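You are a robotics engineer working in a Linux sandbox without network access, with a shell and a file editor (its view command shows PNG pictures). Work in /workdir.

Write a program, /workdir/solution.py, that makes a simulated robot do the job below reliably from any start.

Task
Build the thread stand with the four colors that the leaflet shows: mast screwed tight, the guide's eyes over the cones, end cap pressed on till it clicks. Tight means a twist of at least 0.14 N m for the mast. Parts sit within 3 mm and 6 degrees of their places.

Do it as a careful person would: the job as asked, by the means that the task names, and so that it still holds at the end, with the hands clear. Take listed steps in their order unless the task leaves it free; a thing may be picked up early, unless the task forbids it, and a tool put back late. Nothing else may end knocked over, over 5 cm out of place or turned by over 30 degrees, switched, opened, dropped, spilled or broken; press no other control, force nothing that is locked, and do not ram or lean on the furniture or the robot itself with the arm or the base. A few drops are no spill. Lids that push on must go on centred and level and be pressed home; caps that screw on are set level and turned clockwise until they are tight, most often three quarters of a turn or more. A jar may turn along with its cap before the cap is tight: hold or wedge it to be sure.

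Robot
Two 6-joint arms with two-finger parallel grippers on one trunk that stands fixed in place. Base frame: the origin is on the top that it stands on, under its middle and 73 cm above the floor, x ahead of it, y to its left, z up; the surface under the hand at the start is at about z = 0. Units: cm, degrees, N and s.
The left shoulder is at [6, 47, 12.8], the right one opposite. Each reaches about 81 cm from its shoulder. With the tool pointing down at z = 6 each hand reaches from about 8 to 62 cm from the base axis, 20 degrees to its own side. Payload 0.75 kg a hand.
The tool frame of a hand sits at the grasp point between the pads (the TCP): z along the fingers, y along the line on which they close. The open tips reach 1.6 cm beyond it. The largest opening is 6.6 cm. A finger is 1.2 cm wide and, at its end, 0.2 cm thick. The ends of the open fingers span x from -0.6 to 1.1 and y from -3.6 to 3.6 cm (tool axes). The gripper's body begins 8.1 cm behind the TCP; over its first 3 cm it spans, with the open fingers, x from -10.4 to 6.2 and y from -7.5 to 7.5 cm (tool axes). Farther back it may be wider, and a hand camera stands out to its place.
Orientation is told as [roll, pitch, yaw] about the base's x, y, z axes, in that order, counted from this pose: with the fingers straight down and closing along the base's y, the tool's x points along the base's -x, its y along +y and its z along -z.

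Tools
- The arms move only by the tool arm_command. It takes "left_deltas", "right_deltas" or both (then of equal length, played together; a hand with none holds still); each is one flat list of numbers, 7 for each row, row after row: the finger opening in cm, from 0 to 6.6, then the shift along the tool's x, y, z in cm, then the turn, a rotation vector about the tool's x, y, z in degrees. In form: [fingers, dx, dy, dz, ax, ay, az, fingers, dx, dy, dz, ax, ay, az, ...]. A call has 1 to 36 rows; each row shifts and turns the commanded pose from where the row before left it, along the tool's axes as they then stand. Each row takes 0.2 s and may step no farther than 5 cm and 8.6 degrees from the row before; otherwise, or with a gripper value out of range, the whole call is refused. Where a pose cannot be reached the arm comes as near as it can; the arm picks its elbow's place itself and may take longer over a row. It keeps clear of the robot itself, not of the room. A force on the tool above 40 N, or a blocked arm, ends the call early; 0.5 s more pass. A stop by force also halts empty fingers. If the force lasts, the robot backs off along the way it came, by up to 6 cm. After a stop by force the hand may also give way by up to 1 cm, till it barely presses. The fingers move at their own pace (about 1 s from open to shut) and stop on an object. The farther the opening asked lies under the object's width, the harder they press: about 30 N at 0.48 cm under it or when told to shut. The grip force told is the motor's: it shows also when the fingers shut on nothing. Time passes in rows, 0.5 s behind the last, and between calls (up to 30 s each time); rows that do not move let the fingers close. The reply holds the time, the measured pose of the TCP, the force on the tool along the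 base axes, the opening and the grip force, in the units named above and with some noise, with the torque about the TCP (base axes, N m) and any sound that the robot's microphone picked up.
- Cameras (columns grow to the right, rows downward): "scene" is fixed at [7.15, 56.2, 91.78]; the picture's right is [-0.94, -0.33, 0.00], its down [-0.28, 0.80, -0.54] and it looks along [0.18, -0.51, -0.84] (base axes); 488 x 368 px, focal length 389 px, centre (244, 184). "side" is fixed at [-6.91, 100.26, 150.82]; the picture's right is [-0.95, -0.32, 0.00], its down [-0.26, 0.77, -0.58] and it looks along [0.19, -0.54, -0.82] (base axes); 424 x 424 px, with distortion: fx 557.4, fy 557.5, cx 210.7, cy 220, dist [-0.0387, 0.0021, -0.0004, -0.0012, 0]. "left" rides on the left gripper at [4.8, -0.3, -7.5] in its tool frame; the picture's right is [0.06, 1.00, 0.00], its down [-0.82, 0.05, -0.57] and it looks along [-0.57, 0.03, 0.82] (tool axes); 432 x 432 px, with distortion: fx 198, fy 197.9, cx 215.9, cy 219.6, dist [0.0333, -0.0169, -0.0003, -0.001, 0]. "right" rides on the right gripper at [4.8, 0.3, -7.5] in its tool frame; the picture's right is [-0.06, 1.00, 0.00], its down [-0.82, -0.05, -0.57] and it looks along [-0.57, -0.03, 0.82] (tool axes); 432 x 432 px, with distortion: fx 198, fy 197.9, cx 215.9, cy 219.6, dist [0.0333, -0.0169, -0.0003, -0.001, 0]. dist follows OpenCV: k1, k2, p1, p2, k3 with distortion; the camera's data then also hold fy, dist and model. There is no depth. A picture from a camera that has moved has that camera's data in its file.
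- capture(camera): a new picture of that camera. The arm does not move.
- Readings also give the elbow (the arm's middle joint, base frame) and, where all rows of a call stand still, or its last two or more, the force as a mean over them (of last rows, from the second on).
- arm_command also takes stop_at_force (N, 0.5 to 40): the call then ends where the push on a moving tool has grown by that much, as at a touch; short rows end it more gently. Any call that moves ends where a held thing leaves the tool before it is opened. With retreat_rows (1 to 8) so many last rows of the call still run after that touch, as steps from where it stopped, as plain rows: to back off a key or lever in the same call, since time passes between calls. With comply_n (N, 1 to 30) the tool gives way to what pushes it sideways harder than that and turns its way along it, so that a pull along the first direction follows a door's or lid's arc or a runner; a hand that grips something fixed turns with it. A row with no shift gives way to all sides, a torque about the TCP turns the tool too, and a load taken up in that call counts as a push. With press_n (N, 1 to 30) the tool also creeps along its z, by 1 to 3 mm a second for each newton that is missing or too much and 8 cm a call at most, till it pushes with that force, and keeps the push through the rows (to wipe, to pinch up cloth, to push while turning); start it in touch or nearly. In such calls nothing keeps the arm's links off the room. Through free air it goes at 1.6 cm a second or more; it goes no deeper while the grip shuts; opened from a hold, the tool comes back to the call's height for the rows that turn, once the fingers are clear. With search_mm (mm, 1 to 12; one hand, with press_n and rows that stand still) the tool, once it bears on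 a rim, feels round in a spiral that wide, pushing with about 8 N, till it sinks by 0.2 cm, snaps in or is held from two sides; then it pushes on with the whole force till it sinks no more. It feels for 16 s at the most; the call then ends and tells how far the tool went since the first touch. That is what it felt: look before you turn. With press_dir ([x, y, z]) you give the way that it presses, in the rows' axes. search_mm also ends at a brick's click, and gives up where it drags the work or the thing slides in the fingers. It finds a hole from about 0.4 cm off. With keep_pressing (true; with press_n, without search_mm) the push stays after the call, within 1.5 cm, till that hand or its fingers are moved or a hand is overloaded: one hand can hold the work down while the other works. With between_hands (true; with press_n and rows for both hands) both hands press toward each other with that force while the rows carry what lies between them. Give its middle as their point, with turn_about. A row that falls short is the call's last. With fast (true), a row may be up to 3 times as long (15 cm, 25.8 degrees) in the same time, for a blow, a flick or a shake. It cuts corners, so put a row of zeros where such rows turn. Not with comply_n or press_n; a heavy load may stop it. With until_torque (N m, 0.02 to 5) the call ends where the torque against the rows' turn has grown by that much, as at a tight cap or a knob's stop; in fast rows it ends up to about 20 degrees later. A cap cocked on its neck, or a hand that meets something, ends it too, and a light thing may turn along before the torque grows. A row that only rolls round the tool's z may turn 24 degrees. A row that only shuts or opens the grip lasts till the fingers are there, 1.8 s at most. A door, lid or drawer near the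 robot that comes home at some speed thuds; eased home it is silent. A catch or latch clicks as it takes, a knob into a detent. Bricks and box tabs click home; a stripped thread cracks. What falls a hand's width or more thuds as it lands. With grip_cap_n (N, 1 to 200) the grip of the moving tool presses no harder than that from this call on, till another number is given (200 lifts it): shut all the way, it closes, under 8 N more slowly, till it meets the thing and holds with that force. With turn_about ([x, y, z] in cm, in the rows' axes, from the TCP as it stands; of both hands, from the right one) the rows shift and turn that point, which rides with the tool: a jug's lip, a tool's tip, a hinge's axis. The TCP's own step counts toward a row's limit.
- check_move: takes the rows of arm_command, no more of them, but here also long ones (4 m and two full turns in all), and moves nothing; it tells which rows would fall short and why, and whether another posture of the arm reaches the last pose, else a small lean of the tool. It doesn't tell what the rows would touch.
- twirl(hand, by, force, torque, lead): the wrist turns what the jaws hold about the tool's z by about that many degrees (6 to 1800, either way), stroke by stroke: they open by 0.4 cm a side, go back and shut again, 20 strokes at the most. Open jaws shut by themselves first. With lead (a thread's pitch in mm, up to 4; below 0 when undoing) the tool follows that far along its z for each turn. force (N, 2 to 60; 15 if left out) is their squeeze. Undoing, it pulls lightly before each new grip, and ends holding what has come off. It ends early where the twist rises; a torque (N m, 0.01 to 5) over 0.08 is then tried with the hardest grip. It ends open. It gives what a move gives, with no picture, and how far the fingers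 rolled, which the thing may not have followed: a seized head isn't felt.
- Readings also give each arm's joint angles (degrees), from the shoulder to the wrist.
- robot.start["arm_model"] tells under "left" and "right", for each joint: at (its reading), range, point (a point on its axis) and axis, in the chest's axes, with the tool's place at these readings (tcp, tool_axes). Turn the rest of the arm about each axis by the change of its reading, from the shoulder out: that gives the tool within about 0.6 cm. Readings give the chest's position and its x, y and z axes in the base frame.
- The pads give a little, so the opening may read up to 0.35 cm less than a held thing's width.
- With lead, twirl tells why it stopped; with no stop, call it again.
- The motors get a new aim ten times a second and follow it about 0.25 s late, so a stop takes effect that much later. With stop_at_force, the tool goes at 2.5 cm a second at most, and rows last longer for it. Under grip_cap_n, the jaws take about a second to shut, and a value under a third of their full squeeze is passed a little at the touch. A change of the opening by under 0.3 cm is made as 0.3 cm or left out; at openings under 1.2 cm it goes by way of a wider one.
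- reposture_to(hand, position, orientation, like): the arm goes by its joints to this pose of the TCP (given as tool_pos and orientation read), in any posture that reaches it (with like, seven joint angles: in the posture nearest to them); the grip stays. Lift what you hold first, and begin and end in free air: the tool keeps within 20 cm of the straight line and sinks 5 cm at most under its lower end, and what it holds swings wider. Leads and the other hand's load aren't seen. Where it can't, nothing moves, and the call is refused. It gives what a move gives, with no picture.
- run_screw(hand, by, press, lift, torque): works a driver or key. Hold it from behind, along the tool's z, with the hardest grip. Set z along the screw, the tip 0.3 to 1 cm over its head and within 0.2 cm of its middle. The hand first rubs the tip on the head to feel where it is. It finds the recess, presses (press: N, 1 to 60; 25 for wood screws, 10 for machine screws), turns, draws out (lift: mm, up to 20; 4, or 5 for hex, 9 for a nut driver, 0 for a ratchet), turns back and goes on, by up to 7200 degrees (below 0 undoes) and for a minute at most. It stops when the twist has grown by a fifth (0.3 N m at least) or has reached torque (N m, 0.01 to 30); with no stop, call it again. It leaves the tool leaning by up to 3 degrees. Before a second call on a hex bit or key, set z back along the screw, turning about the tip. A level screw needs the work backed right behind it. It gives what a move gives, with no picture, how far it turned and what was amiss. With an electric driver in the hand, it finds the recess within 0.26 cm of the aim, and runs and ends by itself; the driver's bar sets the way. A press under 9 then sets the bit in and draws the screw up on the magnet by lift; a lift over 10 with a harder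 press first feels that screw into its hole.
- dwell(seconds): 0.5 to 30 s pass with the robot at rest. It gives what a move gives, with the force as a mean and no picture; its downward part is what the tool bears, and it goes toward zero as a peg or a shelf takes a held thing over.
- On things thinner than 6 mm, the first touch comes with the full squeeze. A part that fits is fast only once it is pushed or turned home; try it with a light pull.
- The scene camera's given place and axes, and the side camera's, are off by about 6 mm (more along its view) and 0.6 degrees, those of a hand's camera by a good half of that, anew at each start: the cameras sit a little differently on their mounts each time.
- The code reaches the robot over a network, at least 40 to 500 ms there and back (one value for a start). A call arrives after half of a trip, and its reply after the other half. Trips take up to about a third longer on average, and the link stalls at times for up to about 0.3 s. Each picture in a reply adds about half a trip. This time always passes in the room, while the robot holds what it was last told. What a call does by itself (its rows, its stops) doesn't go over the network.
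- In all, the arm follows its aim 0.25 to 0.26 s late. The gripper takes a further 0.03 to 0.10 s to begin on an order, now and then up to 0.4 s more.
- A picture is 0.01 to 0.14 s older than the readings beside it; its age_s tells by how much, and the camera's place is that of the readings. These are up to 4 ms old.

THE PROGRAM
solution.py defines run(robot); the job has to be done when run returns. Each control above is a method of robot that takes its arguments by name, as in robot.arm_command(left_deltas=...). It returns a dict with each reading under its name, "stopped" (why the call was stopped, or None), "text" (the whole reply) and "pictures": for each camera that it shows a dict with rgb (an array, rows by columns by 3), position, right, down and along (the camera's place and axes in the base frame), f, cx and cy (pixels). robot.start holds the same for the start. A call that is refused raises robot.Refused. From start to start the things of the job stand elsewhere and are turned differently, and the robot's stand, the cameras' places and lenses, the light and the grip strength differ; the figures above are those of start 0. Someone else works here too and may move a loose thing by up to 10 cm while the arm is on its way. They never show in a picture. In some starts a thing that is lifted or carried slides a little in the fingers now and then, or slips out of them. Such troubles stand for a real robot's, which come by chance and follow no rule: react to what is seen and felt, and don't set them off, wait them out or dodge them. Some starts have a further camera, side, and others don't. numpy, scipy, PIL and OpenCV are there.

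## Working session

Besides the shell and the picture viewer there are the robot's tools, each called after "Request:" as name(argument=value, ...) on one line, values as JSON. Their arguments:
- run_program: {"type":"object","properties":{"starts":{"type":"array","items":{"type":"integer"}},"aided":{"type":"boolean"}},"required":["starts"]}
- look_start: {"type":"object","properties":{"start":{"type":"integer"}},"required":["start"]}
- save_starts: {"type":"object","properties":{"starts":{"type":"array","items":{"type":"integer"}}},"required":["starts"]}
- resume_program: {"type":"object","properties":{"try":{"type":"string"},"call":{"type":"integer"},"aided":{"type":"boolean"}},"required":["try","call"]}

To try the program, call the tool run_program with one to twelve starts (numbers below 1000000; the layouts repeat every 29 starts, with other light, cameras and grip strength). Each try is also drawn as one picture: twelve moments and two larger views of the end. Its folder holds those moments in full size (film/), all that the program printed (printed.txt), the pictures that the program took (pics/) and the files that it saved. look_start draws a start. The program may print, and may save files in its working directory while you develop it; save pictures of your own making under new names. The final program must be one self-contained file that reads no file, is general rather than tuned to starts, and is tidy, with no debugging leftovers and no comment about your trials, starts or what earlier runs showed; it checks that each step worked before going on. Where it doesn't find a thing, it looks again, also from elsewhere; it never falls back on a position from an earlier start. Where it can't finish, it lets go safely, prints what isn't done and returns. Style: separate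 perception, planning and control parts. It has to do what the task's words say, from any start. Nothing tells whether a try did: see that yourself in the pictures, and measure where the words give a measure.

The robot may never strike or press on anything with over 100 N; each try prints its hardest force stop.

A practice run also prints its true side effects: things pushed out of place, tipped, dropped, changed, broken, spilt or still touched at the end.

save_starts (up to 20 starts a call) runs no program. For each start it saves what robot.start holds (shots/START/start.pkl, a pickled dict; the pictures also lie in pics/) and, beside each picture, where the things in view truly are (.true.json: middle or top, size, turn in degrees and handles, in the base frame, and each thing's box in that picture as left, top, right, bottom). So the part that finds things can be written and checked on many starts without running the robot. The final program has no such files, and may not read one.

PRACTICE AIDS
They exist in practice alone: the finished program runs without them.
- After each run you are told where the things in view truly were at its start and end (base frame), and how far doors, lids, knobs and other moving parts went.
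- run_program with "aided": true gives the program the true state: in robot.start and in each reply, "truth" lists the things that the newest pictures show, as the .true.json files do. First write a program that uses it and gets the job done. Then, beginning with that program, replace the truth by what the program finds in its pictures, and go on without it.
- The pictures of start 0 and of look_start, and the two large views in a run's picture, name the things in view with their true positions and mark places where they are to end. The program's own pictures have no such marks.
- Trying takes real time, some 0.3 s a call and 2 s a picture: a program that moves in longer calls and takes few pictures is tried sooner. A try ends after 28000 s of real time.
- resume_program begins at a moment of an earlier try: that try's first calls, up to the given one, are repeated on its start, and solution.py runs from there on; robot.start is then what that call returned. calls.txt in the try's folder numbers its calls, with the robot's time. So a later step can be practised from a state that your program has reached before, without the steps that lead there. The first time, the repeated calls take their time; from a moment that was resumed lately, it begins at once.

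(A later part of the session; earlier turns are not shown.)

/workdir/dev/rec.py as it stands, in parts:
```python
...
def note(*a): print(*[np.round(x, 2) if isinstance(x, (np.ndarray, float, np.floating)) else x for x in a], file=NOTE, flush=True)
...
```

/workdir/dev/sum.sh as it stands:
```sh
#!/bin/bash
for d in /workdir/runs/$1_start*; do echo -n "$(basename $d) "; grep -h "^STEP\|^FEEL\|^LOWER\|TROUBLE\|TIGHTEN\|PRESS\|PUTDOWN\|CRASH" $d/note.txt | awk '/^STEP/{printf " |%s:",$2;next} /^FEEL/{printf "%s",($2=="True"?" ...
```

Request:
run_program(starts=[5,6,10,11,15,17,19,23,26,27])

```text
start 5: the program ran to its end; ended at 745 s after 535 calls; force stops 0; side effects: none; picture: runs/034_start5/film.png
truly, at the start (base frame, cm): cone stand base middle [27.3, 2.3, 4.8], turned 92.0 degrees; cone holder middle [36.2, 44.4, 3.0], turned 6.0 degrees; cone holder middle [26.0, 32.8, 3.0], turned -90.0 degrees; cone holder middle [34.8, 24.0, 3.0], turned -90.0 degrees; cone holder middle [44.2, 26.0, 3.0], turned -127.0 degrees; blue thread cone middle [43.2, -24.9, 6.1], turned 41.0 degrees; white thread cone middle [26.0, -19.5, 6.1], turned -90.0 degrees; black thread cone middle [37.8, -38.8, 6.1], turned 123.0 degrees; beige thread cone middle [35.0, -19.5, 6.1], turned -90.0 degrees; thread guide middle [43.2, 2.0, 1.6], turned -90.0 degrees; mast middle [27.0, 41.8, 13.8], turned -90.0 degrees; end cap middle [43.9, 39.5, 1.9], turned -49.0 degrees; red thread cone middle [26.0, -28.5, 6.1], turned -90.0 degrees; green work board middle [34.5, 2.0, 0.5], turned -90.0 degrees; peg block middle [27.0, 41.8, 2.5], turned -90.0 degrees; leaflet middle [62.6, 5.2, 13.3], turned -89.0 degrees
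truly, at the end (base frame, cm): cone stand base middle [27.3, 2.3, 4.8], turned 92.0 degrees; cone holder middle [29.6, 13.6, 4.6], turned 63.0 degrees; cone holder middle [29.8, 6.1, 4.6], turned 167.0 degrees; cone holder middle [30.2, -8.9, 4.6], turned -92.0 degrees; cone holder middle [30.0, -1.3, 4.6], turned -160.0 degrees; blue thread cone middle [30.2, -8.8, 8.1], turned 91.0 degrees; white thread cone middle [30.0, -1.2, 8.1], turned -71.0 degrees; black thread cone middle [29.8, 6.0, 8.1], turned -146.0 degrees; beige thread cone middle [29.6, 13.5, 8.1], turned 10.0 degrees; thread guide middle [43.2, 2.0, 1.6], turned -90.0 degrees; mast middle [8.0, -1.3, 1.2], turned 125.0 degrees; end cap middle [43.9, 39.5, 1.9], turned -49.0 degrees; red thread cone middle [26.0, -28.5, 6.1], turned -90.0 degrees; peg block middle [27.0, 41.8, 2.5], turned -90.0 degrees
The leaflet shows: blue, white, black, beige
mast: the mast is not where it was put
mast: there is no mast that can be brought to its seat
mast: there is no mast that can be brought to its seat
mast: there is no mast that can be brought to its seat
mast: there is no mast that can be brought to its seat
mast: there is no mast that can be brought to its seat
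Stopped: gave up on the mast. Not done: mast, thread guide, end cap.

start 6: the program ran to its end; ended at 667 s after 413 calls; force stops 0; side effects: none; picture: runs/034_start6/film.png
truly, at the start (base frame, cm): cone stand base middle [22.4, 1.9, 4.6], turned -123.0 degrees; cone holder middle [26.0, 24.0, 3.0], turned -90.0 degrees; cone holder middle [39.6, 40.5, 3.0], turned 20.0 degrees; cone holder middle [34.8, 24.0, 3.0], turned -90.0 degrees; cone holder middle [43.0, 29.9, 3.0], turned -169.0 degrees; blue thread cone middle [39.3, -34.9, 6.1], turned 33.0 degrees; white thread cone middle [26.0, -19.5, 6.1], turned -90.0 degrees; black thread cone middle [33.9, -51.6, 2.2], turned -151.0 degrees; beige thread cone middle [35.0, -19.5, 6.1], turned -90.0 degrees; thread guide middle [43.2, 2.0, 1.6], turned -90.0 degrees; mast middle [27.0, 41.8, 13.8], turned -90.0 degrees; end cap middle [35.0, 32.3, 1.9], turned 79.0 degrees; green work board middle [34.5, 2.0, 0.5], turned -90.0 degrees; red thread cone middle [26.0, -28.5, 6.1], turned -90.0 degrees; leaflet middle [59.7, 10.6, 13.3], turned -90.0 degrees; peg block middle [27.0, 41.8, 2.5], turned -90.0 degrees
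truly, at the end (base frame, cm): cone stand base middle [22.4, 2.0, 4.6], turned -123.0 degrees; cone holder middle [18.2, 0.2, 4.1], turned -149.0 degrees; cone holder middle [14.2, -6.1, 3.8], turned -57.0 degrees; cone holder middle [26.3, 12.9, 4.6], turned -119.0 degrees; cone holder middle [22.3, 6.4, 4.4], turned 157.0 degrees; blue thread cone middle [26.1, 13.0, 8.2], turned 107.0 degrees; white thread cone middle [21.9, 6.5, 7.9], turned -60.0 degrees; black thread cone middle [18.0, 0.4, 7.6], turned 67.0 degrees; beige thread cone middle [13.9, -6.0, 7.4], turned -55.0 degrees; thread guide middle [21.8, 1.5, 24.2], turned -123.0 degrees; mast middle [24.8, 0.0, 15.0], turned -134.0 degrees; end cap middle [24.1, 0.0, 26.1], turned -26.0 degrees; red thread cone middle [26.0, -28.5, 6.1], turned -90.0 degrees; peg block middle [27.0, 41.8, 2.5], turned -90.0 degrees
The leaflet shows: blue, white, black, beige
cone holder: a cone holder is no longer where it was
The thread stand is built.

start 10: the program ran to its end; ended at 695 s after 412 calls; force stops 0; side effects: none; picture: runs/034_start10/film.png
truly, at the start (base frame, cm): cone stand base middle [23.0, 0.4, 4.6], turned 123.0 degrees; cone holder middle [43.7, 34.1, 3.0], turned 103.0 degrees; cone holder middle [26.0, 32.8, 3.0], turned -90.0 degrees; cone holder middle [34.8, 24.0, 3.0], turned -90.0 degrees; cone holder middle [36.0, 33.4, 3.0], turned -19.0 degrees; blue thread cone middle [44.2, -26.1, 6.1], turned 30.0 degrees; white thread cone middle [37.0, -38.9, 6.1], turned -47.0 degrees; black thread cone middle [26.0, -37.5, 6.1], turned -90.0 degrees; beige thread cone middle [35.0, -19.5, 6.1], turned -90.0 degrees; thread guide middle [43.2, 2.0, 1.6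], turned -90.0 degrees; mast middle [27.0, 41.8, 13.8], turned -90.0 degrees; end cap middle [43.2, 26.7, 1.9], turned -140.0 degrees; red thread cone middle [26.0, -28.5, 6.1], turned -90.0 degrees; green work board middle [34.5, 2.0, 0.5], turned -90.0 degrees; leaflet middle [61.2, 18.6, 13.3], turned -85.0 degrees; peg block middle [27.0, 41.8, 2.5], turned -90.0 degrees
truly, at the end (base frame, cm): cone stand base middle [22.8, 0.3, 4.6], turned 124.0 degrees; cone holder middle [27.0, -1.3, 4.5], turned 74.0 degrees; cone holder middle [22.8, 4.9, 4.3], turned -110.0 degrees; cone holder middle [31.2, -7.5, 4.6], turned -142.0 degrees; cone holder middle [18.4, 11.0, 4.2], turned 48.0 degrees; blue thread cone middle [31.1, -7.3, 8.2], turned 71.0 degrees; white thread cone middle [26.8, -1.3, 8.0], turned 37.0 degrees; black thread cone middle [22.6, 4.9, 7.9], turned -151.0 degrees; beige thread cone middle [18.4, 11.1, 7.7], turned -100.0 degrees; thread guide middle [21.3, -0.1, 24.1], turned 126.0 degrees; mast middle [19.4, -1.8, 14.6], turned -141.0 degrees; end cap middle [18.9, -1.8, 25.8], turned 159.0 degrees; red thread cone middle [26.0, -28.5, 6.1], turned -90.0 degrees; peg block middle [27.0, 41.8, 2.5], turned -90.0 degrees
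The leaflet shows: blue, white, black, beige
cone holder: a cone holder is no longer where it was
The thread stand is built.

start 11: the program ran to its end; ended at 798 s after 512 calls; force stops 5, the hardest at 74 N; side effects: none; picture: runs/034_start11/film.png
truly, at the start (base frame, cm): cone stand base middle [26.0, 1.6, 4.8], turned 72.0 degrees; cone holder middle [44.1, 36.6, 3.0], turned 103.0 degrees; cone holder middle [26.0, 32.8, 3.0], turned -90.0 degrees; cone holder middle [34.8, 24.0, 3.0], turned -90.0 degrees; cone holder middle [40.4, 46.6, 3.0], turned 80.0 degrees; blue thread cone middle [33.1, -32.3, 6.1], turned 99.0 degrees; white thread cone middle [43.6, -29.1, 6.1], turned -146.0 degrees; black thread cone middle [32.2, -41.6, 6.1], turned 92.0 degrees; beige thread cone middle [35.0, -19.5, 6.1], turned -90.0 degrees; thread guide middle [43.4, 4.7, 1.6], turned -93.0 degrees; mast middle [27.0, 41.8, 13.8], turned -90.0 degrees; end cap middle [41.5, 27.9, 1.9], turned 123.0 degrees; green work board middle [34.5, 2.0, 0.5], turned -90.0 degrees; red thread cone middle [26.0, -28.5, 6.1], turned -90.0 degrees; leaflet middle [62.7, 14.0, 13.3], turned -90.0 degrees; peg block middle [27.0, 41.8, 2.5], turned -90.0 degrees
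truly, at the end (base frame, cm): cone stand base middle [25.8, 1.6, 4.8], turned 71.0 degrees; cone holder middle [26.9, -2.7, 4.6], turned 38.0 degrees; cone holder middle [31.8, 11.4, 4.6], turned -178.0 degrees; cone holder middle [24.5, -9.8, 4.6], turned -92.0 degrees; cone holder middle [29.4, 4.4, 4.6], turned 14.0 degrees; blue thread cone middle [24.6, -9.7, 8.1], turned 177.0 degrees; white thread cone middle [26.9, -2.7, 8.1], turned -102.0 degrees; black thread cone middle [29.3, 4.4, 8.1], turned 113.0 degrees; beige thread cone middle [31.8, 11.3, 8.1], turned -32.0 degrees; thread guide middle [43.4, 4.7, 1.6], turned -93.0 degrees; mast middle [16.5, 1.2, 11.3], turned -156.0 degrees; end cap middle [41.5, 27.9, 1.9], turned 123.0 degrees; red thread cone middle [26.0, -28.5, 6.1], turned -90.0 degrees; peg block middle [26.9, 41.5, 2.5], turned -90.0 degrees
The leaflet shows: blue, white, black, beige
mast: stopped in row 6 (left hand): the held thing left the tool; the commanded pose is now the measured one
mast: stopped in row 4 (left hand): the force on the tool passed its limit at 40 N (the readings are from after the stop); the commanded pose is now the measured one
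mast: stopped in row 1 (left hand): the force on the tool passed its limit at 74 N (the readings are from after the stop); the commanded pose is now the measured one
mast: stopped in row 1 (left hand): the force on the tool passed its limit at 40 N (the readings are from after the stop); the commanded pose is now the measured one
mast: stopped in row 1 (left hand): the force on the tool passed its limit at 40 N (the readings are from after the stop); the commanded pose is now the measured one
mast: stopped in row 3 (left hand): the force on the tool passed its limit at 40 N (the readings are from after the stop); the commanded pose is now the measured one
Stopped: gave up on the mast. Not done: mast, thread guide, end cap.

start 15: the program ran to its end; ended at 891 s after 562 calls; force stops 0; side effects: none; picture: runs/034_start15/film.png
truly, at the start (base frame, cm): cone stand base middle [23.1, 10.9, 4.7], turned -118.0 degrees; cone holder middle [26.0, 34.0, 3.0], turned -90.0 degrees; cone holder middle [26.0, 42.8, 3.0], turned -90.0 degrees; cone holder middle [34.8, 34.0, 3.0], turned -90.0 degrees; cone holder middle [45.1, 52.6, 3.0], turned 179.0 degrees; blue thread cone middle [43.0, -17.2, 6.1], turned 98.0 degrees; white thread cone middle [33.6, -30.8, 6.1], turned -76.0 degrees; black thread cone middle [26.0, -27.5, 6.1], turned -90.0 degrees; beige thread cone middle [35.0, -9.5, 6.1], turned -90.0 degrees; thread guide middle [43.2, 12.0, 1.6], turned -90.0 degrees; mast middle [27.0, 51.8, 13.8], turned -90.0 degrees; end cap middle [44.3, 47.2, 1.9], turned 6.0 degrees; red thread cone middle [26.0, -18.5, 6.1], turned -90.0 degrees; green work board middle [34.5, 12.0, 0.5], turned -90.0 degrees; leaflet middle [60.4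, 24.9, 13.3], turned -90.0 degrees; peg block middle [27.0, 51.8, 2.5], turned -90.0 degrees
truly, at the end (base frame, cm): cone stand base middle [23.0, 10.9, 4.7], turned -118.0 degrees; cone holder middle [22.5, 15.4, 4.4], turned -126.0 degrees; cone holder middle [15.6, 2.1, 3.9], turned 138.0 degrees; cone holder middle [26.0, 21.9, 4.6], turned -143.0 degrees; cone holder middle [19.0, 8.6, 4.1], turned 51.0 degrees; blue thread cone middle [25.6, 21.9, 8.2], turned 119.0 degrees; white thread cone middle [22.2, 15.4, 7.9], turned -123.0 degrees; black thread cone middle [18.7, 8.5, 7.7], turned -53.0 degrees; beige thread cone middle [15.4, 2.2, 7.4], turned -67.0 degrees; thread guide middle [21.4, 11.2, 13.7], turned -119.0 degrees; mast middle [25.5, 9.1, 15.0], turned -160.0 degrees; end cap middle [34.6, 8.0, 1.9], turned -89.0 degrees; red thread cone middle [26.0, -18.5, 6.1], turned -90.0 degrees; peg block middle [27.0, 51.8, 2.5], turned -90.0 degrees; green work board middle [34.5, 12.0, 0.5], turned -90.0 degrees; leaflet middle [60.4, 24.9, 13.3], turned -90.0 degrees
The leaflet shows: blue, white, black, beige
thread guide: the thread guide is not where it was put
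end cap: the thread guide is not where it was
end cap: the thread guide is not where it was
end cap: the thread guide is not where it was
end cap: the thread guide is not where it was
end cap: the thread guide is not where it was
end cap: the thread guide is not where it was
Stopped: gave up on the end cap. Not done: end cap.

start 17: the program ran to its end; ended at 734 s after 414 calls; force stops 0; side effects: none; picture: runs/034_start17/film.png
truly, at the start (base frame, cm): cone stand base middle [20.3, 0.8, 4.4], turned 56.0 degrees; cone holder middle [26.6, 24.3, 3.0], turned -90.0 degrees; cone holder middle [35.3, 32.4, 3.0], turned -162.0 degrees; cone holder middle [35.4, 24.3, 3.0], turned -90.0 degrees; cone holder middle [45.9, 32.1, 3.0], turned -120.0 degrees; blue thread cone middle [36.6, -36.7, 6.1], turned 3.0 degrees; white thread cone middle [26.6, -19.2, 6.1], turned -90.0 degrees; black thread cone middle [26.7, -37.2, 6.1], turned -90.0 degrees; beige thread cone middle [35.6, -19.2, 6.1], turned -90.0 degrees; thread guide middle [43.8, 2.3, 1.6], turned -90.0 degrees; mast middle [27.5, 42.1, 13.8], turned -90.0 degrees; end cap middle [39.3, 38.6, 1.9], turned -71.0 degrees; green work board middle [35.1, 2.3, 0.5], turned -90.0 degrees; red thread cone middle [26.7, -28.2, 6.1], turned -90.0 degrees; peg block middle [27.5, 42.1, 2.5], turned -90.0 degrees; leaflet middle [62.1, 16.7, 13.3], turned -88.0 degrees
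truly, at the end (base frame, cm): cone stand base middle [20.1, 0.9, 4.4], turned 55.0 degrees; cone holder middle [15.8, -9.8, 3.9], turned -129.0 degrees; cone holder middle [24.3, 2.5, 4.4], turned 129.0 degrees; cone holder middle [20.0, -3.6, 4.2], turned -131.0 degrees; cone holder middle [28.5, 8.6, 4.7], turned -147.0 degrees; blue thread cone middle [15.6, -9.8, 7.4], turned 59.0 degrees; white thread cone middle [19.8, -3.5, 7.7], turned -59.0 degrees; black thread cone middle [24.0, 2.7, 8.0], turned -78.0 degrees; beige thread cone middle [28.4, 8.7, 8.3], turned -39.0 degrees; thread guide middle [18.2, 1.3, 23.9], turned 55.0 degrees; mast middle [16.4, 3.0, 14.4], turned -148.0 degrees; end cap middle [15.7, 3.0, 25.5], turned -85.0 degrees; red thread cone middle [26.7, -28.2, 6.1], turned -90.0 degrees; peg block middle [27.5, 42.1, 2.5], turned -90.0 degrees
The leaflet shows: blue, white, black, beige
The thread stand is built.

start 19: the program ran to its end; ended at 1087 s after 789 calls; force stops 6, the hardest at 40 N; side effects: none; picture: runs/034_start19/film.png
truly, at the start (base frame, cm): cone stand base middle [22.7, 2.4, 4.8], turned 84.0 degrees; cone holder middle [42.1, 38.2, 3.0], turned 125.0 degrees; cone holder middle [42.6, 30.7, 3.0], turned -177.0 degrees; cone holder middle [34.8, 24.0, 3.0], turned -90.0 degrees; cone holder middle [34.8, 32.8, 3.0], turned -90.0 degrees; blue thread cone middle [31.6, -42.0, 6.1], turned 153.0 degrees; white thread cone middle [42.9, -31.0, 6.1], turned 126.0 degrees; black thread cone middle [46.8, -21.3, 6.1], turned 153.0 degrees; beige thread cone middle [35.0, -19.5, 6.1], turned -90.0 degrees; thread guide middle [36.4, 3.0, 1.6], turned 91.0 degrees; mast middle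 [27.0, 41.8, 13.8], turned -90.0 degrees; end cap middle [40.3, 48.3, 1.4], turned 100.0 degrees; green work board middle [34.5, 2.0, 0.5], turned -90.0 degrees; red thread cone middle [26.0, -28.5, 6.1], turned -90.0 degrees; leaflet middle [61.8, 13.1, 13.3], turned -91.0 degrees; peg block middle [27.0, 41.8, 2.5], turned -90.0 degrees
truly, at the end (base frame, cm): cone stand base middle [22.5, 2.5, 4.8], turned 83.0 degrees; cone holder middle [25.5, 5.9, 4.6], turned 79.0 degrees; cone holder middle [24.6, -1.5, 4.6], turned 164.0 degrees; cone holder middle [23.7, -8.9, 4.6], turned -92.0 degrees; cone holder middle [26.5, 13.4, 4.6], turned -123.0 degrees; blue thread cone middle [23.7, -8.9, 8.1], turned -165.0 degrees; white thread cone middle [24.7, -1.6, 8.1], turned -180.0 degrees; black thread cone middle [25.6, 6.0, 8.1], turned 178.0 degrees; beige thread cone middle [26.5, 13.3, 8.1], turned -72.0 degrees; thread guide middle [21.7, 2.8, 24.3], turned 86.0 degrees; mast middle [18.8, 3.0, 15.0], turned -156.0 degrees; end cap middle [13.6, 10.0, 1.0], turned -22.0 degrees; red thread cone middle [26.0, -28.5, 6.1], turned -90.0 degrees; peg block middle [27.0, 41.8, 2.5], turned -90.0 degrees
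The leaflet shows: blue, white, black, beige
end cap: stopped in row 3 (left hand): the force on the tool passed its limit at 40 N (the readings are from after the stop); the commanded pose is now the measured one
end cap: stopped in row 2 (left hand): the force on the tool passed its limit at 40 N (the readings are from after the stop); the commanded pose is now the measured one
end cap: stopped in row 3 (left hand): the force on the tool passed its limit at 40 N (the readings are from after the stop); the commanded pose is now the measured one
end cap: stopped in row 3 (left hand): the force on the tool passed its limit at 40 N (the readings are from after the stop); the commanded pose is now the measured one
end cap: stopped in row 3 (left hand): the force on the tool passed its limit at 40 N (the readings are from after the stop); the commanded pose is now the measured one
end cap: stopped in row 3 (left hand): the force on the tool passed its limit at 40 N (the readings are from after the stop); the commanded pose is now the measured one
Stopped: gave up on the end cap. Not done: end cap.

start 23: the program ran to its end; ended at 1031 s after 631 calls; force stops 2, the hardest at 40 N; side effects: none; picture: runs/034_start23/film.png
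truly, at the start (base frame, cm): cone stand base middle [23.2, 13.8, 4.8], turned 92.0 degrees; cone holder middle [46.6, 40.0, 3.0], turned -82.0 degrees; cone holder middle [26.7, 42.3, 3.0], turned -90.0 degrees; cone holder middle [34.2, 7.7, 3.0], turned 111.0 degrees; cone holder middle [43.1, 50.6, 3.0], turned 76.0 degrees; blue thread cone middle [36.4, -27.6, 6.1], turned 59.0 degrees; white thread cone middle [26.2, -10.0, 6.1], turned -90.0 degrees; black thread cone middle [42.4, -13.9, 6.1], turned -176.0 degrees; beige thread cone middle [35.2, -10.0, 6.1], turned -90.0 degrees; thread guide middle [43.6, 11.4, 1.6], turned -90.0 degrees; mast middle [27.7, 51.3, 13.8], turned -90.0 degrees; end cap middle [36.5, 56.4, 1.9], turned 156.0 degrees; red thread cone middle [26.2, -19.0, 6.1], turned -90.0 degrees; green work board middle [34.9, 11.5, 0.5], turned -90.0 degrees; leaflet middle [62.2, 15.8, 13.3], turned -93.0 degrees; peg block middle [27.7, 51.3, 2.5], turned -90.0 degrees
truly, at the end (base frame, cm): cone stand base middle [18.6, 16.3, 4.4], turned 71.0 degrees; cone holder middle [19.8, 11.8, 4.2], turned -118.0 degrees; cone holder middle [24.6, 26.1, 4.7], turned 165.0 degrees; cone holder middle [22.1, 19.0, 4.5], turned -8.0 degrees; cone holder middle [17.3, 4.8, 3.9], turned 12.0 degrees; blue thread cone middle [17.1, 4.7, 7.5], turned 124.0 degrees; white thread cone middle [19.6, 11.8, 7.7], turned -71.0 degrees; black thread cone middle [21.8, 18.8, 8.0], turned -76.0 degrees; beige thread cone middle [24.1, 25.9, 8.3], turned -86.0 degrees; thread guide middle [15.9, 15.3, 6.1], turned 60.0 degrees; mast middle [14.3, 17.4, 14.3], turned 168.0 degrees; end cap middle [36.5, 56.3, 1.9], turned 156.0 degrees; red thread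 cone middle [26.2, -19.0, 6.1], turned -90.0 degrees; peg block middle [28.1, 50.0, 2.5], turned -91.0 degrees; green work board middle [34.9, 11.4, 0.5], turned -90.0 degrees
The leaflet shows: blue, white, black, beige
mast: stopped in row 5 (left hand): the held thing left the tool; the commanded pose is now the measured one
mast: stopped in row 1 (left hand): the force on the tool passed its limit at 40 N (the readings are from after the stop); the commanded pose is now the measured one
mast: stopped in row 5 (left hand): the held thing left the tool; the commanded pose is now the measured one
thread guide: stopped in row 8 (left hand): the force on the tool passed its limit at 40 N (the readings are from after the stop); the commanded pose is now the measured one
thread guide: the thread guide is not where it was put
thread guide: there is no thread guide that can be brought to its seat
thread guide: there is no thread guide that can be brought to its seat
thread guide: there is no thread guide that can be brought to its seat
thread guide: there is no thread guide that can be brought to its seat
Stopped: gave up on the thread guide. Not done: thread guide, end cap.

start 26: the program ran to its end; ended at 906 s after 431 calls; force stops 0; side effects: none; picture: runs/034_start26/film.png
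truly, at the start (base frame, cm): cone stand base middle [23.7, 8.7, 4.7], turned 115.0 degrees; cone holder middle [26.0, 29.0, 3.0], turned -90.0 degrees; cone holder middle [26.0, 37.8, 3.0], turned -90.0 degrees; cone holder middle [34.8, 29.0, 3.0], turned -90.0 degrees; cone holder middle [40.9, 44.6, 3.0], turned -7.0 degrees; blue thread cone middle [44.2, -18.8, 6.1], turned 20.0 degrees; white thread cone middle [26.0, -14.5, 6.1], turned -90.0 degrees; black thread cone middle [34.6, -32.8, 6.1], turned -46.0 degrees; beige thread cone middle [35.0, -14.5, 6.1], turned -90.0 degrees; thread guide middle [43.2, 7.0, 1.6], turned -90.0 degrees; mast middle [27.0, 46.9, 13.8], turned -102.0 degrees; end cap middle [45.6, 34.6, 1.9], turned 115.0 degrees; green work board middle [34.5, 7.0, 0.5], turned -90.0 degrees; red thread cone middle [26.0, -23.5, 6.1], turned -90.0 degrees; leaflet middle [61.8, 21.7, 13.3], turned -87.0 degrees; peg block middle [27.0, 46.8, 2.5], turned -91.0 degrees
truly, at the end (base frame, cm): cone stand base middle [23.2, 8.6, 4.7], turned 113.0 degrees; cone holder middle [24.0, 13.0, 4.6], turned -131.0 degrees; cone holder middle [21.1, 19.8, 4.5], turned 157.0 degrees; cone holder middle [29.8, -0.8, 4.7], turned -102.0 degrees; cone holder middle [26.9, 6.1, 4.7], turned -60.0 degrees; blue thread cone middle [29.7, -0.9, 8.3], turned 22.0 degrees; white thread cone middle [26.6, 6.0, 8.2], turned -34.0 degrees; black thread cone middle [23.7, 13.0, 8.1], turned -44.0 degrees; beige thread cone middle [20.8, 19.7, 8.1], turned -126.0 degrees; thread guide middle [21.3, 7.9, 24.2], turned 113.0 degrees; mast middle [19.2, 7.0, 14.7], turned -168.0 degrees; end cap middle [18.6, 6.8, 25.8], turned 16.0 degrees; red thread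 cone middle [26.0, -23.5, 6.1], turned -90.0 degrees; peg block middle [27.0, 46.8, 2.5], turned -91.0 degrees
The leaflet shows: blue, white, black, beige
white cone: the white cone is not where it was
The thread stand is built.

start 27: the program ran to its end; ended at 707 s after 417 calls; force stops 0; side effects: none; picture: runs/034_start27/film.png
truly, at the start (base frame, cm): cone stand base middle [29.8, 2.0, 4.8], turned -90.0 degrees; cone holder middle [26.0, 24.0, 3.0], turned -90.0 degrees; cone holder middle [26.0, 32.8, 3.0], turned -90.0 degrees; cone holder middle [34.8, 24.0, 3.0], turned -90.0 degrees; cone holder middle [41.1, 33.4, 3.0], turned -59.0 degrees; blue thread cone middle [32.7, -38.4, 6.1], turned -156.0 degrees; white thread cone middle [26.0, -19.5, 6.1], turned -90.0 degrees; black thread cone middle [45.5, -22.0, 6.1], turned -169.0 degrees; beige thread cone middle [35.0, -19.5, 6.1], turned -90.0 degrees; thread guide middle [43.2, 2.0, 1.6], turned -90.0 degrees; mast middle [27.0, 41.8, 13.8], turned -90.0 degrees; end cap middle [21.1, 18.3, 1.9], turned -45.0 degrees; red thread cone middle [26.0, -28.5, 6.1], turned -90.0 degrees; green work board middle [34.5, 2.0, 0.5], turned -90.0 degrees; leaflet middle [62.1, 21.5, 13.3], turned -93.0 degrees; peg block middle [27.0, 41.8, 2.5], turned -90.0 degrees
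truly, at the end (base frame, cm): cone stand base middle [29.8, 2.0, 4.8], turned -90.0 degrees; cone holder middle [27.4, -1.8, 4.6], turned -105.0 degrees; cone holder middle [27.3, -9.2, 4.6], turned -177.0 degrees; cone holder middle [27.3, 13.3, 4.6], turned -107.0 degrees; cone holder middle [27.3, 5.8, 4.6], turned -99.0 degrees; blue thread cone middle [27.4, 13.3, 8.1], turned -102.0 degrees; white thread cone middle [27.2, 5.9, 8.1], turned -75.0 degrees; black thread cone middle [27.4, -1.7, 8.1], turned -144.0 degrees; beige thread cone middle [27.4, -9.2, 8.1], turned -74.0 degrees; thread guide middle [30.7, 1.9, 24.4], turned -89.0 degrees; mast middle [33.5, 2.0, 15.0], turned -135.0 degrees; end cap middle [33.5, 2.0, 26.1], turned -39.0 degrees; red thread cone middle [26.0, -28.5, 6.1], turned -90.0 degrees; peg block middle [27.0, 41.8, 2.5], turned -90.0 degrees
The leaflet shows: blue, white, black, beige
The thread stand is built.
```

```bash
cd /workdir; dev/sum.sh 034 | grep -v TROUBLE; cat > dev/show.sh <<'E'
#!/bin/bash
# show.sh RUN from to [width]
awk -v a="^STEP $2 " -v b="^STEP $3 " '$0~a{p=1} $0~b{p=0} p' /workdir/runs/$1/note.txt | grep -v "^   [a-z]\|^ travelled\|^ settled\|^TEXT stopped" | awk '/^SURVEY/{s=1;print} /^STOCK/{s=0} !s' | cut -c1-${4:-160}
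E
chmod +x dev/show.sh; dev/show.sh 034_start5 8 9 200 | grep -v "^  #" | head -50
```

```text
034_start10  |0:!+ |1:+ |2:+ |3:+ |4:+ |5:+ |6:-+ |7:+ |8:+TT |9:>+ |10:+PT CALLS 412 MB 273 cpu 90.28
034_start11  |0:+ |1:+ |2:+ |3:+ |4:+ |5:+ |6:+ |7:>+ |8:!-!---!-+L---!-----!--!!> CALLS 512 MB 267 cpu 92.38
034_start15  |0:+ |1:+ |2:+ |3:+ |4:>+ |5:+ |6:+ |7:+ |8:+TT |9:+! |10:!!!!!!!> CALLS 562 MB 266 cpu 97.46
034_start17  |0:-+ |1:+ |2:+ |3:+ |4:+ |5:+ |6:+ |7:+ |8:--+TT |9:>+ |10:+PT CALLS 414 MB 266 cpu 79.04
034_start19  |0:+ |1:+ |2:+ |3:+ |4:+ |5:+ |6:+ |7:>+ |8:---------+TT |9:+ |10:+PF+!+!+!+PF+!+PF+!+!!> CALLS 789 MB 267 cpu 92.19
034_start23  |0:+ |1:+ |2:+ |3:+ |4:-+ |5:+ |6:>+ |7:+ |8:!--!!TT |9:+L>+L>!>-+!!!!!! CALLS 631 MB 267 cpu 133.09
034_start26  |0:+ |1:+ |2:+ |3:+ |4:+ |5:!-+ |6:+ |7:>+ |8:-+TT |9:+ |10:+PT CALLS 431 MB 267 cpu 88.14
034_start27  |0:+ |1:+ |2:+ |3:+ |4:-+ |5:+ |6:+ |7:+ |8:-+TT |9:>+ |10:+PT CALLS 417 MB 266 cpu 71.83
034_start5  |0:+ |1:+ |2:+ |3:+ |4:+ |5:+ |6:>+ |7:>+ |8:---------+!!!!!!! CALLS 535 MB 266 cpu 126.82
034_start6  |0:+ |1:!+ |2:+ |3:+ |4:+ |5:+ |6:>+ |7:+ |8:+TT |9:+ |10:+PT CALLS 413 MB 268 cpu 90.72
STEP 8 mast MB 266
PICK mast left lean 0 p[27.17 41.87  2.47] t0.2/74 y0.4 q [ 13. -27. 117.   0.  90.  -3.]
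 refit mast v66 1 p[27.09 41.91  2.52] t0.2/9 y0.4 moved [-0.08  0.04  0.05] 0.93/163 
 load v67 slid [ 0.01  0.02 -0.03] turned [ 0.19 -0.26  0.  ] 0.99/67   g2.48
INSERT left q [ 69.  28.  48.  -2. 105. -42.]
 load v68 slid [-0.04  0.1   0.11] turned [-0.31  0.14 -0.01] 0.84/51   g2.48
 refit base v68 1 p[27.62  2.15  1.25] t0.7/-145 y92.0 moved [-0.08 -0.21  0.39] 0.76/64 0.93/77 
FEEL False off [-0.08 -0.15] h [0.21 0.21 0.3  0.12 0.13 0.18 0.24 0.22 0.11] side [0.24 0.21 0.21 0.14 0.19 0.14 0.23 0.17 0.14] Fz 0.3
 load v69 slid [-0.   -0.02  0.03] turned [-0.06  0.02 -0.  ] 0.75/46   g2.48
 refit base v69 1 p[27.59  2.02  1.26] t0.7/-145 y92.0 moved [-0.03 -0.13  0.01] 0.94/74 
FEEL False off [0.04 0.04] h [ 0.75  0.66  0.43  0.26  0.04 -0.4  -0.44 -0.44] side [0.1  0.16 0.08 0.06 0.15 0.06 0.05 0.06] Fz -1.4
 load v70 slid [-0.01  0.01  0.  ] turned [-0.1   0.06 -0.  ] 0.77/46   g2.48
 refit base v70 1 p[27.61  2.08  1.27] t0.7/-145 y92.2 moved [0.02 0.06 0.01] 0.92/73 
FEEL False off [-0.08  0.23] h [ 0.25  0.13  0.1   0.46  0.48  0.32  0.1   0.08 -0.23 -0.14] side [0.1  0.03 0.14 0.08 0.02 0.25 0.32 0.12 0.25 0.29] Fz 0.9
 load v71 slid [ 0.06 -0.03  0.06] turned [-0.16 -0.18 -0.01] 0.83/49   g2.48
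 refit base v71 1 p[27.59  2.1   1.27] t0.7/-145 y91.9 moved [-0.02  0.02  0.01] 0.90/72 
FEEL False off [ 0.06 -0.01] h [ 0.81  0.36  0.27  0.28  0.29  0.31  0.22  0.22  0.02 -0.02 -0.24 -0.37 -0.38 -0.38] side [0.29 0.15 0.24 0.2  0.14 0.13 0.24 0.13 0.06 0.12 0.25 0.06 0.06 0.05] Fz 7.2
 load v72 slid [-0.05  0.02  0.01] turned [-0.13 -0.25 -0.  ] 0.75/44 WIDE  g2.48
 refit base v72 1 p[27.59  2.07  1.28] t0.7/-145 y92.0 moved [ 0.   -0.02  0.01] 0.91/72 
AIMED [-0.04  0.    0.  ]
FEEL False off [ 0.13 -0.02] h [ 0.85  0.67  0.31 -0.07 -0.18 -0.22 -0.24] side [0.1  0.15 0.29 0.02 0.13 0.09 0.02] Fz 0.2
 load v73 slid [ 0.05 -0.    0.  ] turned [0.07 0.   0.  ] 0.79/49 WIDE  g2.48
 refit base v73 1 p[27.59  2.07  1.29] t0.7/-145 y92.1 moved [ 0.   -0.01  0.01] 0.94/75 
AIMED [-0.08  0.    0.  ]
FEEL False off [ 0.01 -0.1 ] h [ 0.49  0.45  0.34  0.25  0.15  0.07 -0.03 -0.07 -0.21 -0.31 -0.41 -0.41] side [0.07 0.02 0.08 0.21 0.19 0.12 0.08 0.11 0.14 0.1  0.11 0.14] Fz 13.8
 load v74 slid [ 0.   -0.01 -0.01] turned [-0.    0.24 -0.  ] 0.77/46   g2.48
 refit base v74 1 p[27.61  2.11  1.3 ] t0.7/-145 y92.1 moved [0.01 0.04 0.01] 0.93/76 
AIMED [-0.08  0.04  0.  ]
FEEL False off [0.1  0.03] h [ 1.13  0.87  0.49  0.13  0.14  0.14  0.16  0.09  0.05 -0.18 -0.15 -0.44 -0.43 -0.43] side [0.22 0.18 0.07 0.32 0.08 0.07 0.14 0.18 0.12 0.33 0.27 0.1  0.16 0.15] Fz 1.1
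 load v75 slid [-0.02  0.01 -0.01] turned [0.05 0.52 0.  ] 0.73/44 WIDE  g2.48
 refit base v75 1 p[27.61  2.05  1.3 ] t0.7/-145 y92.2 moved [-0.   -0.06  0.01] 0.92/72 
AIMED [-0.12  0.04  0.  ]
FEEL False off [0.08 0.05] h [ 0.53  0.43  0.31  0.09  0.02  0.03  0.03  0.03  0.03 -0.12 -0.19 -0.23 -0.42 -0.43 -0.43] side [0.06 0.1  0.07 0.11 0.41 0.1  0.09 0.32 0.37 0.12 0.07 0.16 0.09 0.07 0.1
 load v76 slid [-0.    0.01 -0.01] turned [-0.02  0.11 -0.  ] 0.77/47   g2.48
 refit base v76 1 p[27.61  2.07  1.31] t0.7/-145 y92.2 moved [-0.    0.02  0.01] 0.91/69 
AIMED [-0.16  0.    0.  ]
FEEL False off [ 0.17 -0.04] h [ 1.07  0.87  0.57  0.29  0.09 -0.18 -0.24 -0.44 -0.44 -0.45] side [0.06 0.12 0.12 0.06 0.3  0.65 0.13 0.18 0.18 0.24] Fz 10.0
 load v77 slid [-0.12 -0.01  0.12] turned [0.05 4.13 0.  ] 0.90/57 WIDE  g2.48
 refit base v77 1 p[27.6   2.01  1.31] t0.7/-145 y92.1 moved [-0.01 -0.05  0.  ] 0.90/70 
AIMED [-0.16  0.    0.  ]
FEEL True off [ 0.05 -0.01] h [ 1.01  0.78  0.54  0.14  0.06 -0.12 -0.44 -0.63] side [0.18 0.1  0.04 0.01 0.06 0.14 0.05 0.13] Fz 2.2
 load v78 slid [ 0.11  0.03 -0.14] turned [ 0.09 -3.53 -0.01] 0.72/49 WIDE  g2.48
LOWER True [ 0.91 -0.58 -0.09] F [  4.8 -13.2   4.7]
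THREAD [  -1.07   -4.21 -109.93] [ 0.12  0.11 -0.09] [ 0.04 -0.04  0.  ]
 refit mast v79 1 p[23.82  1.85  4.61] t0.7/-144 y-93.4 moved [0. 0. 0.] 0.28/49 0.45/50 FAILED
TROUBLE the mast is not where it was put ['do', 'fit', 'outer', 'insert', 'release']
SURVEY 0
STOCK 14 board [34.91  2.15  0.37] 
TROUBLE there is no mast that can be brought to its seat ['outer', 'persist', 'do', 'fit', 'grasp']
SURVEY 1
```

```bash
cd /workdir/dev && grep -h "refit base" ../runs/034_start5/note.txt | cut -c1-110 | awk 'NR%2==1' | head -14; python3 t61.py 034_start5:68,69,78; cat ../src/30_camera.py | sed -n 150,370p
```

```text
 refit base v20 1 p[27.66  2.38  0.92] t0.0/-122 y91.9 moved [-0.01 -0.    0.  ] 0.99/138 
 refit base v25 1 p[27.68  2.39  0.88] t0.0/160 y92.1 moved [ 0.01 -0.   -0.03] 0.98/179 
 refit base v30 1 p[27.7   2.41  0.85] t0.0/91 y92.1 moved [ 0.02 -0.01 -0.01] 0.96/204 
 refit base v35 1 p[27.69  2.38  0.83] t0.0/-114 y92.1 moved [-0.02 -0.04 -0.  ] 0.97/140 
 refit base v40 1 p[27.66  2.47  0.83] t0.0/123 y91.7 moved [-0.03  0.1  -0.  ] 0.89/89 
 refit base v45 1 p[27.7   2.34  0.85] t0.0/96 y92.0 moved [ 0.02 -0.05  0.01] 0.95/95 
 refit base v54 1 p[27.7   2.36  0.86] t0.0/-111 y92.1 moved [-0.01  0.01 -0.  ] 0.97/119 
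 refit base v63 1 p[27.68  2.37  0.86] t0.0/152 y92.1 moved [-0.02 -0.05 -0.  ] 0.96/97 
 refit base v68 1 p[27.62  2.15  1.25] t0.7/-145 y92.0 moved [-0.08 -0.21  0.39] 0.76/64 0.93/77 
 refit base v70 1 p[27.61  2.08  1.27] t0.7/-145 y92.2 moved [0.02 0.06 0.01] 0.92/73 
 refit base v72 1 p[27.59  2.07  1.28] t0.7/-145 y92.0 moved [ 0.   -0.02  0.01] 0.91/72 
 refit base v74 1 p[27.61  2.11  1.3 ] t0.7/-145 y92.1 moved [0.01 0.04 0.01] 0.93/76 
 refit base v76 1 p[27.61  2.07  1.31] t0.7/-145 y92.2 moved [-0.    0.02  0.01] 0.91/69 
 refit base v87 7 p[27.66  2.4   1.22] t0.7/-146 y91.9 moved [ 0.06  0.39 -0.09] 0.82/424 
        """For each pixel, how likely it shows a lit face and not a hole."""
        if "light" not in self.cache:
            self.cache["light"] = np.clip((self.colour[..., 0] - 60) / 70, 0, 1)
        return self.cache["light"]

    def share(self, *materials):
        """For each pixel, how likely it shows one of these materials."""
        if "materials" not in self.cache:
            odds = material_odds(blur(self.colour, 0.7))
            self.cache["materials"] = {name: (255 * value).astype(np.uint8) for name, value in odds.items()}
        if self.cache.get("asked") != materials:
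            self.cache["asked"] = materials
            self.cache["share"] = sum(self.cache["materials"][name] / np.float32(255) for name in materials)
        return self.cache["share"]


def board_rim_points(view):
    """Pixels where the green board meets the bare table, with their outward normals."""
    green = view.green()
    if green.sum() < 200:
        return np.zeros((0, 2)), np.zeros((0, 2))
    r, g, b = np.moveaxis(blur(view.colour, 0.8) + 2, -1, 0)
    tan = (r > 0.9 * g) & (r < 1.2 * g) & (b < 0.89 * g) & (b > 0.6 * g)
    table = (tan | (view.rgb.max(2) > 248)) & (g > 1.1 * np.median(g[green]))
    soft = blur(green.astype(np.float32), 2.0)
    v, u = (index[::3] for index in np.nonzero(green & ~grow(green, -1)))
    uv = np.stack([u, v], 1).astype(float)
    normal = -unit(np.stack([cv2.Sobel(soft, cv2.CV_32F, 1, 0)[v, u], cv2.Sobel(soft, cv2.CV_32F, 0, 1)[v, u]], 1))

    def across(image, offsets):
        return sample(image.astype(np.float32), uv[:, None] + normal[:, None] * np.array(offsets)[:, None])

    keep = ((across(table, [4, 6, 8, 11]).mean(1) > 0.7) & (across(green, [-2, -4]).mean(1) > 0.7)
            & (across(green, range(5, 30, 2)).max(1) < 0.3) & view.inside(uv, 5))
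    offsets = np.arange(-3, 3.01, 0.5)
    profile = across(blur(view.rgb[..., 0], 0.7), offsets)
    shift, _ = peak_offsets(profile[:, 2:] - profile[:, :-2], offsets[1:-1])
    return (uv + normal * shift[:, None])[keep], normal[keep]


def board_grid_points(view, board, reach):
    """Pixels on the board's printed grid near where it is expected: (pixels, axis, coordinate)."""
    pieces = []
    for axis in (0, 1):
        lines = BOARD_GRID_ORIGIN[axis] + BOARD_GRID * np.arange(-10, 10)
        along = np.arange(1.75 - BOARD_HALF[1 - axis], BOARD_HALF[1 - axis] - 1.2, 2.5)
        for line in lines[np.abs(lines) < BOARD_HALF[axis] - 0.8]:
            pieces += [(line, s, 0, 0) if axis == 0 else (s, line, 0, 1) for s in along]
    pieces = np.array(pieces)
    middle = board(pieces[:, :3])
    near = view.inside(view.project(middle), 8) & (np.linalg.norm(middle - view.pose.p, axis=1) < 44)
    pieces, middle = pieces[near], middle[near]
    axis = pieces[:, 3].astype(int)
    if len(pieces) == 0:
        return np.zeros((0, 2)), axis, np.zeros(0)
    line = view.project(middle[:, None] + board.R.T[1 - axis][:, None] * np.linspace(-1.2, 1.2, 17)[:, None])
    normal = unit(line[:, -1] - line[:, 0]) @ np.array([[0.0, 1.0], [-1.0, 0.0]])
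    offsets = np.arange(-reach - 3, reach + 3.01, 0.5)
    uv = line[:, None] + normal[:, None, None] * offsets[:, None, None]
    light = ndimage.gaussian_filter1d(sample(np.log(view.rgb.sum(2) + 12), uv).mean(2), 1.0, axis=1)
    bare = (sample(grow(view.green(), -1).astype(np.float32), uv) * view.inside(uv)).min(2)
    mid = light[:, 5:-5]
    ridge = mid - (light[:, 2:-8] + light[:, 8:-2]) / 2
    score = np.minimum(1.5 * ridge, 2 * np.minimum(mid - light[:, :-10], mid - light[:, 10:]))
    score *= ndimage.minimum_filter1d(bare, 11, axis=1)[:, 5:-5] > 0.5
    shift, strength = peak_offsets(score, offsets[5:-5], ridge)
    keep = (strength > 0.012) & (np.abs(shift) < reach)
    return ((line[:, 8] + normal * shift[:, None])[keep], axis[keep], pieces[np.arange(len(axis)), axis][keep])


class Calibration:
    """Estimates each arm's joint offsets, sag and camera mount, and the board's place, from the
    board's rim and grid in the hand cameras' pictures."""
    ARM_MEAN = np.r_[np.zeros(12), 0.05, -0.35, -0.4, np.zeros(3)]
    ARM_SPREAD = np.r_[1.0, 0.8, 0.8, 2.5, 2.0, 3.5, [0.35] * 3, 0.35, 0.35, 0.5, 0.06, 0.15, 0.25, [0.08] * 3]
    PICTURE_SPREAD = np.r_[[0.05] * 3, [0.03] * 3]
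    SIZE = len(ARM_MEAN)

    def __init__(self, chains):
        self.chains = chains
        self.slot = {hand: slice(i * self.SIZE, (i + 1) * self.SIZE) for i, hand in enumerate(chains)}
        self.x = np.r_[self.ARM_MEAN, self.ARM_MEAN, np.zeros(3)]
        self.mean = self.x.copy()
        self.info = np.diag(np.r_[self.ARM_SPREAD, self.ARM_SPREAD, 10.0, 10.0, 10.0] ** -2.0)

    @property
    def board(self):
        return flat_pose(self.x[-3], self.x[-2], BOARD_TOP, self.x[-1])

    def _terms(self, hand, q):
        """The joints' true angles less their readings at this posture, and what they depend on."""
        tool, axes, points = self.chains[hand].forward(q)
        masses = [((points[1] + points[2]) / 2, 0.08), ((points[2] + points[4]) / 2, 0.07), (tool([-1, 0, -11]), 0.08)]
        load = np.zeros((6, 3))
        for k, j in enumerate((1, 2, 4)):
            load[j, k] = sum(m * cross(at - points[j], -UP) @ axes[j] for at, m in masses[k:])
        x = self.x[self.slot[hand]]
        return x[:6] + load @ x[12:15], tool, axes, points, load

    def offsets(self, hand, q):
        return self._terms(hand, q)[0]

    def shift(self, hand):
        return self.x[self.slot[hand]][15:18]

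    def _predict(self, view):
        """Sets the view's place from the model; returns how its place on the board varies with x."""
        offsets, tool, axes, points, load = self._terms(view.hand, view.q)
        error = Chain.screws(axes, points, offsets)[0].shifted(self.shift(view.hand))
        x = self.x[self.slot[view.hand]]
        view.pose = error @ view.read.turned(tool.R @ x[6:9]).shifted(tool.R @ x[9:12])
        view.tool = error @ view.read_tool
        joints = Chain.jacobian(axes, points, view.read.p)
        basis = np.zeros((6, len(self.x)))
        basis[:, self.slot[view.hand]] = np.hstack([joints, np.kron(np.eye(2), tool.R), joints @ load, np.eye(6)[:, 3:]])
        basis[3, -3] = basis[4, -2] = -1.0
        basis[:, -1:] = -Chain.jacobian(UP[None], self.board.p[None], view.pose.p)
        return basis

    def _lines(self, view, uv, axis, value):
        """Misfit in pixels of points that should lie on lines of the board, and its derivatives."""
        board = self.board
        rays = view.rays(uv)
        arm = rays * ((BOARD_TOP - view.pose.p[2]) / np.minimum(rays[:, 2:], -1e-3))
        normal = board.R.T[axis]
        slope = normal - UP * (np.sum(normal * rays, 1) / np.minimum(rays[:, 2], -1e-3))[:, None]
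        pixel = np.linalg.norm((slope @ view.pose.R)[:, :2], axis=1) * (arm @ view.pose.axis) / view.focal[0]
        misfit = np.sum((view.pose.p + arm - board.p) * normal, 1) - value
        return misfit / pixel, np.hstack([np.radians(cross(arm, slope)), slope]) / pixel[:, None]

    def _evidence(self, view, scale, grid_reach):
        """Normal equations for the view's place from the rim and the grid. Things on the board make
        false rims inside it only, so while the fit is rough, what lies outside counts for more."""
        if "rim" not in view.cache:
            view.cache["rim"] = board_rim_points(view)
        uv, normal = view.cache["rim"]
        at = self.board.local(view.on_level(uv, BOARD_TOP))
        out = self.board.local(view.on_level(uv + normal, BOARD_TOP)) - at
        axis = (np.abs(out[:, 1]) > np.abs(out[:, 0])).astype(int)
        i = np.arange(len(uv))
        value = np.sign(out[i, axis]) * (BOARD_HALF[axis] - 0.04)
        keep = (np.abs(at[i, axis] - value) < 7) & (np.linalg.norm(self.board(at) - view.pose.p, axis=1) < 60)
        sets = [(uv[keep], axis[keep], value[keep], 0.9, 3.0 if scale > 2 else 1.0)]
        if grid_reach:
            view.cache["grid"] = board_grid_points(view, self.board, grid_reach)
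        if "grid" in view.cache:
            sets.append(view.cache["grid"] + (0.3, 1.0))
        H, g, misfits = np.zeros((6, 6)), np.zeros(6), []
        for uv, axis, value, noise, outside in sets:
            misfit, slope = self._lines(view, uv, axis, value)
            reach = scale * np.where(misfit * value > 0, outside, 1.0)
            weight = 1 / (1 + (misfit / reach) ** 2) ** 2 / max(noise, scale) ** 2
            H += slope.T @ (slope * weight[:, None])
            g += slope.T @ (misfit * weight)
            misfits.append(np.abs(misfit))
        view.misfit = np.concatenate(misfits)
        return H, g

    def _step(self, views, scale, grid_reach=0):
        """One Gauss-Newton step; returns the information that the views and the prior hold."""
        info, pull = self.info.copy(), self.info @ (self.x - self.mean)
        for view in views:
            basis = self._predict(view)
            H, g = self._evidence(view, scale, grid_reach)
            soften = np.linalg.inv(np.eye(6) + H * self.PICTURE_SPREAD ** 2)
            info += basis.T @ soften @ H @ basis
            pull += basis.T @ soften @ g
        self.x = self.x - np.linalg.solve(info, pull)
        return info

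    def _polish(self, view):
        self._predict(view)
        H, g = self._evidence(view, 0.6, 0)
        step = -np.linalg.solve(H + np.diag(self.PICTURE_SPREAD ** -2.0), g)
        nudge = view.pose.turned(step[:3]).shifted(step[3:]) @ view.pose.inverse()
        view.pose, view.tool = nudge @ view.pose, nudge @ view.tool

    def seed_board(self, views):
        """Places the board roughly, from the green that the views show."""
        points = []
        for view in views:
            self._predict(view)
            v, u = np.nonzero(grow(view.green(), -3)[::4, ::4])
            found = view.on_level(np.stack([u, v], 1) * 4.0, BOARD_TOP)
            points.append(found[np.linalg.norm(found - view.pose.p, axis=1) < 55, :2])
        cells = np.unique(np.round(np.vstack(points)), axis=0)
        if len(cells) < 300:
            raise Trouble("the work board is not in sight")
        along = np.linalg.svd(cells - cells.mean(0), full_matrices=False)[2][0]
        frame = flat_pose(0, 0, 0, heading(along * np.sign(along[1])) - 90)
        low, high = np.percentile(cells @ frame.R[:2, :2], [1, 99], axis=0)
        self.x[-3:] = self.mean[-3:] = np.r_[frame.R[:2, :2] @ (low + high) / 2, frame.yaw]

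    def solve(self, views):
        """Calibrates from scratch on a set of views; returns the share of their points that fit."""
        self.__init__(self.chains)
        self.seed_board(views)
        for view in views:
            view.cache.pop("grid", None)
        for scale, reach in ((40, 0), (20, 0), (10, 0), (5, 0), (3, 0), (1.5, 0), (2, 4), (1, 0), (0.7, 2), (0.6, 0)):
            info = self._step(views, scale, reach)
        self.info, self.mean = info, self.x.copy()
        for view in views:
            self._polish(view)
        return min(np.mean(np.concatenate([view.misfit for view in views if view.hand == hand]) < 1.2)
                   for hand in self.chains)

    def add(self, view):
        """Places one more view and learns from it. A board that has slid is found again."""
        self._predict(view)
        self._evidence(view, 1.0, 0)
        if len(view.misfit) > 25 and np.percentile(view.misfit, 30) > 1.5:
            spread = np.linalg.inv(self.info)
            spread[-3:, -3:] += np.eye(3) * 4.0
            self.info = np.linalg.inv(spread)
            for scale in (12, 6, 3):
                self._step([view], scale)
        for scale, reach in ((1.5, 3), (0.8, 0), (0.6, 0)):
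            info = self._step([view], scale, reach)
        self.info, self.mean = info, self.x.copy()
        self._polish(view)
```

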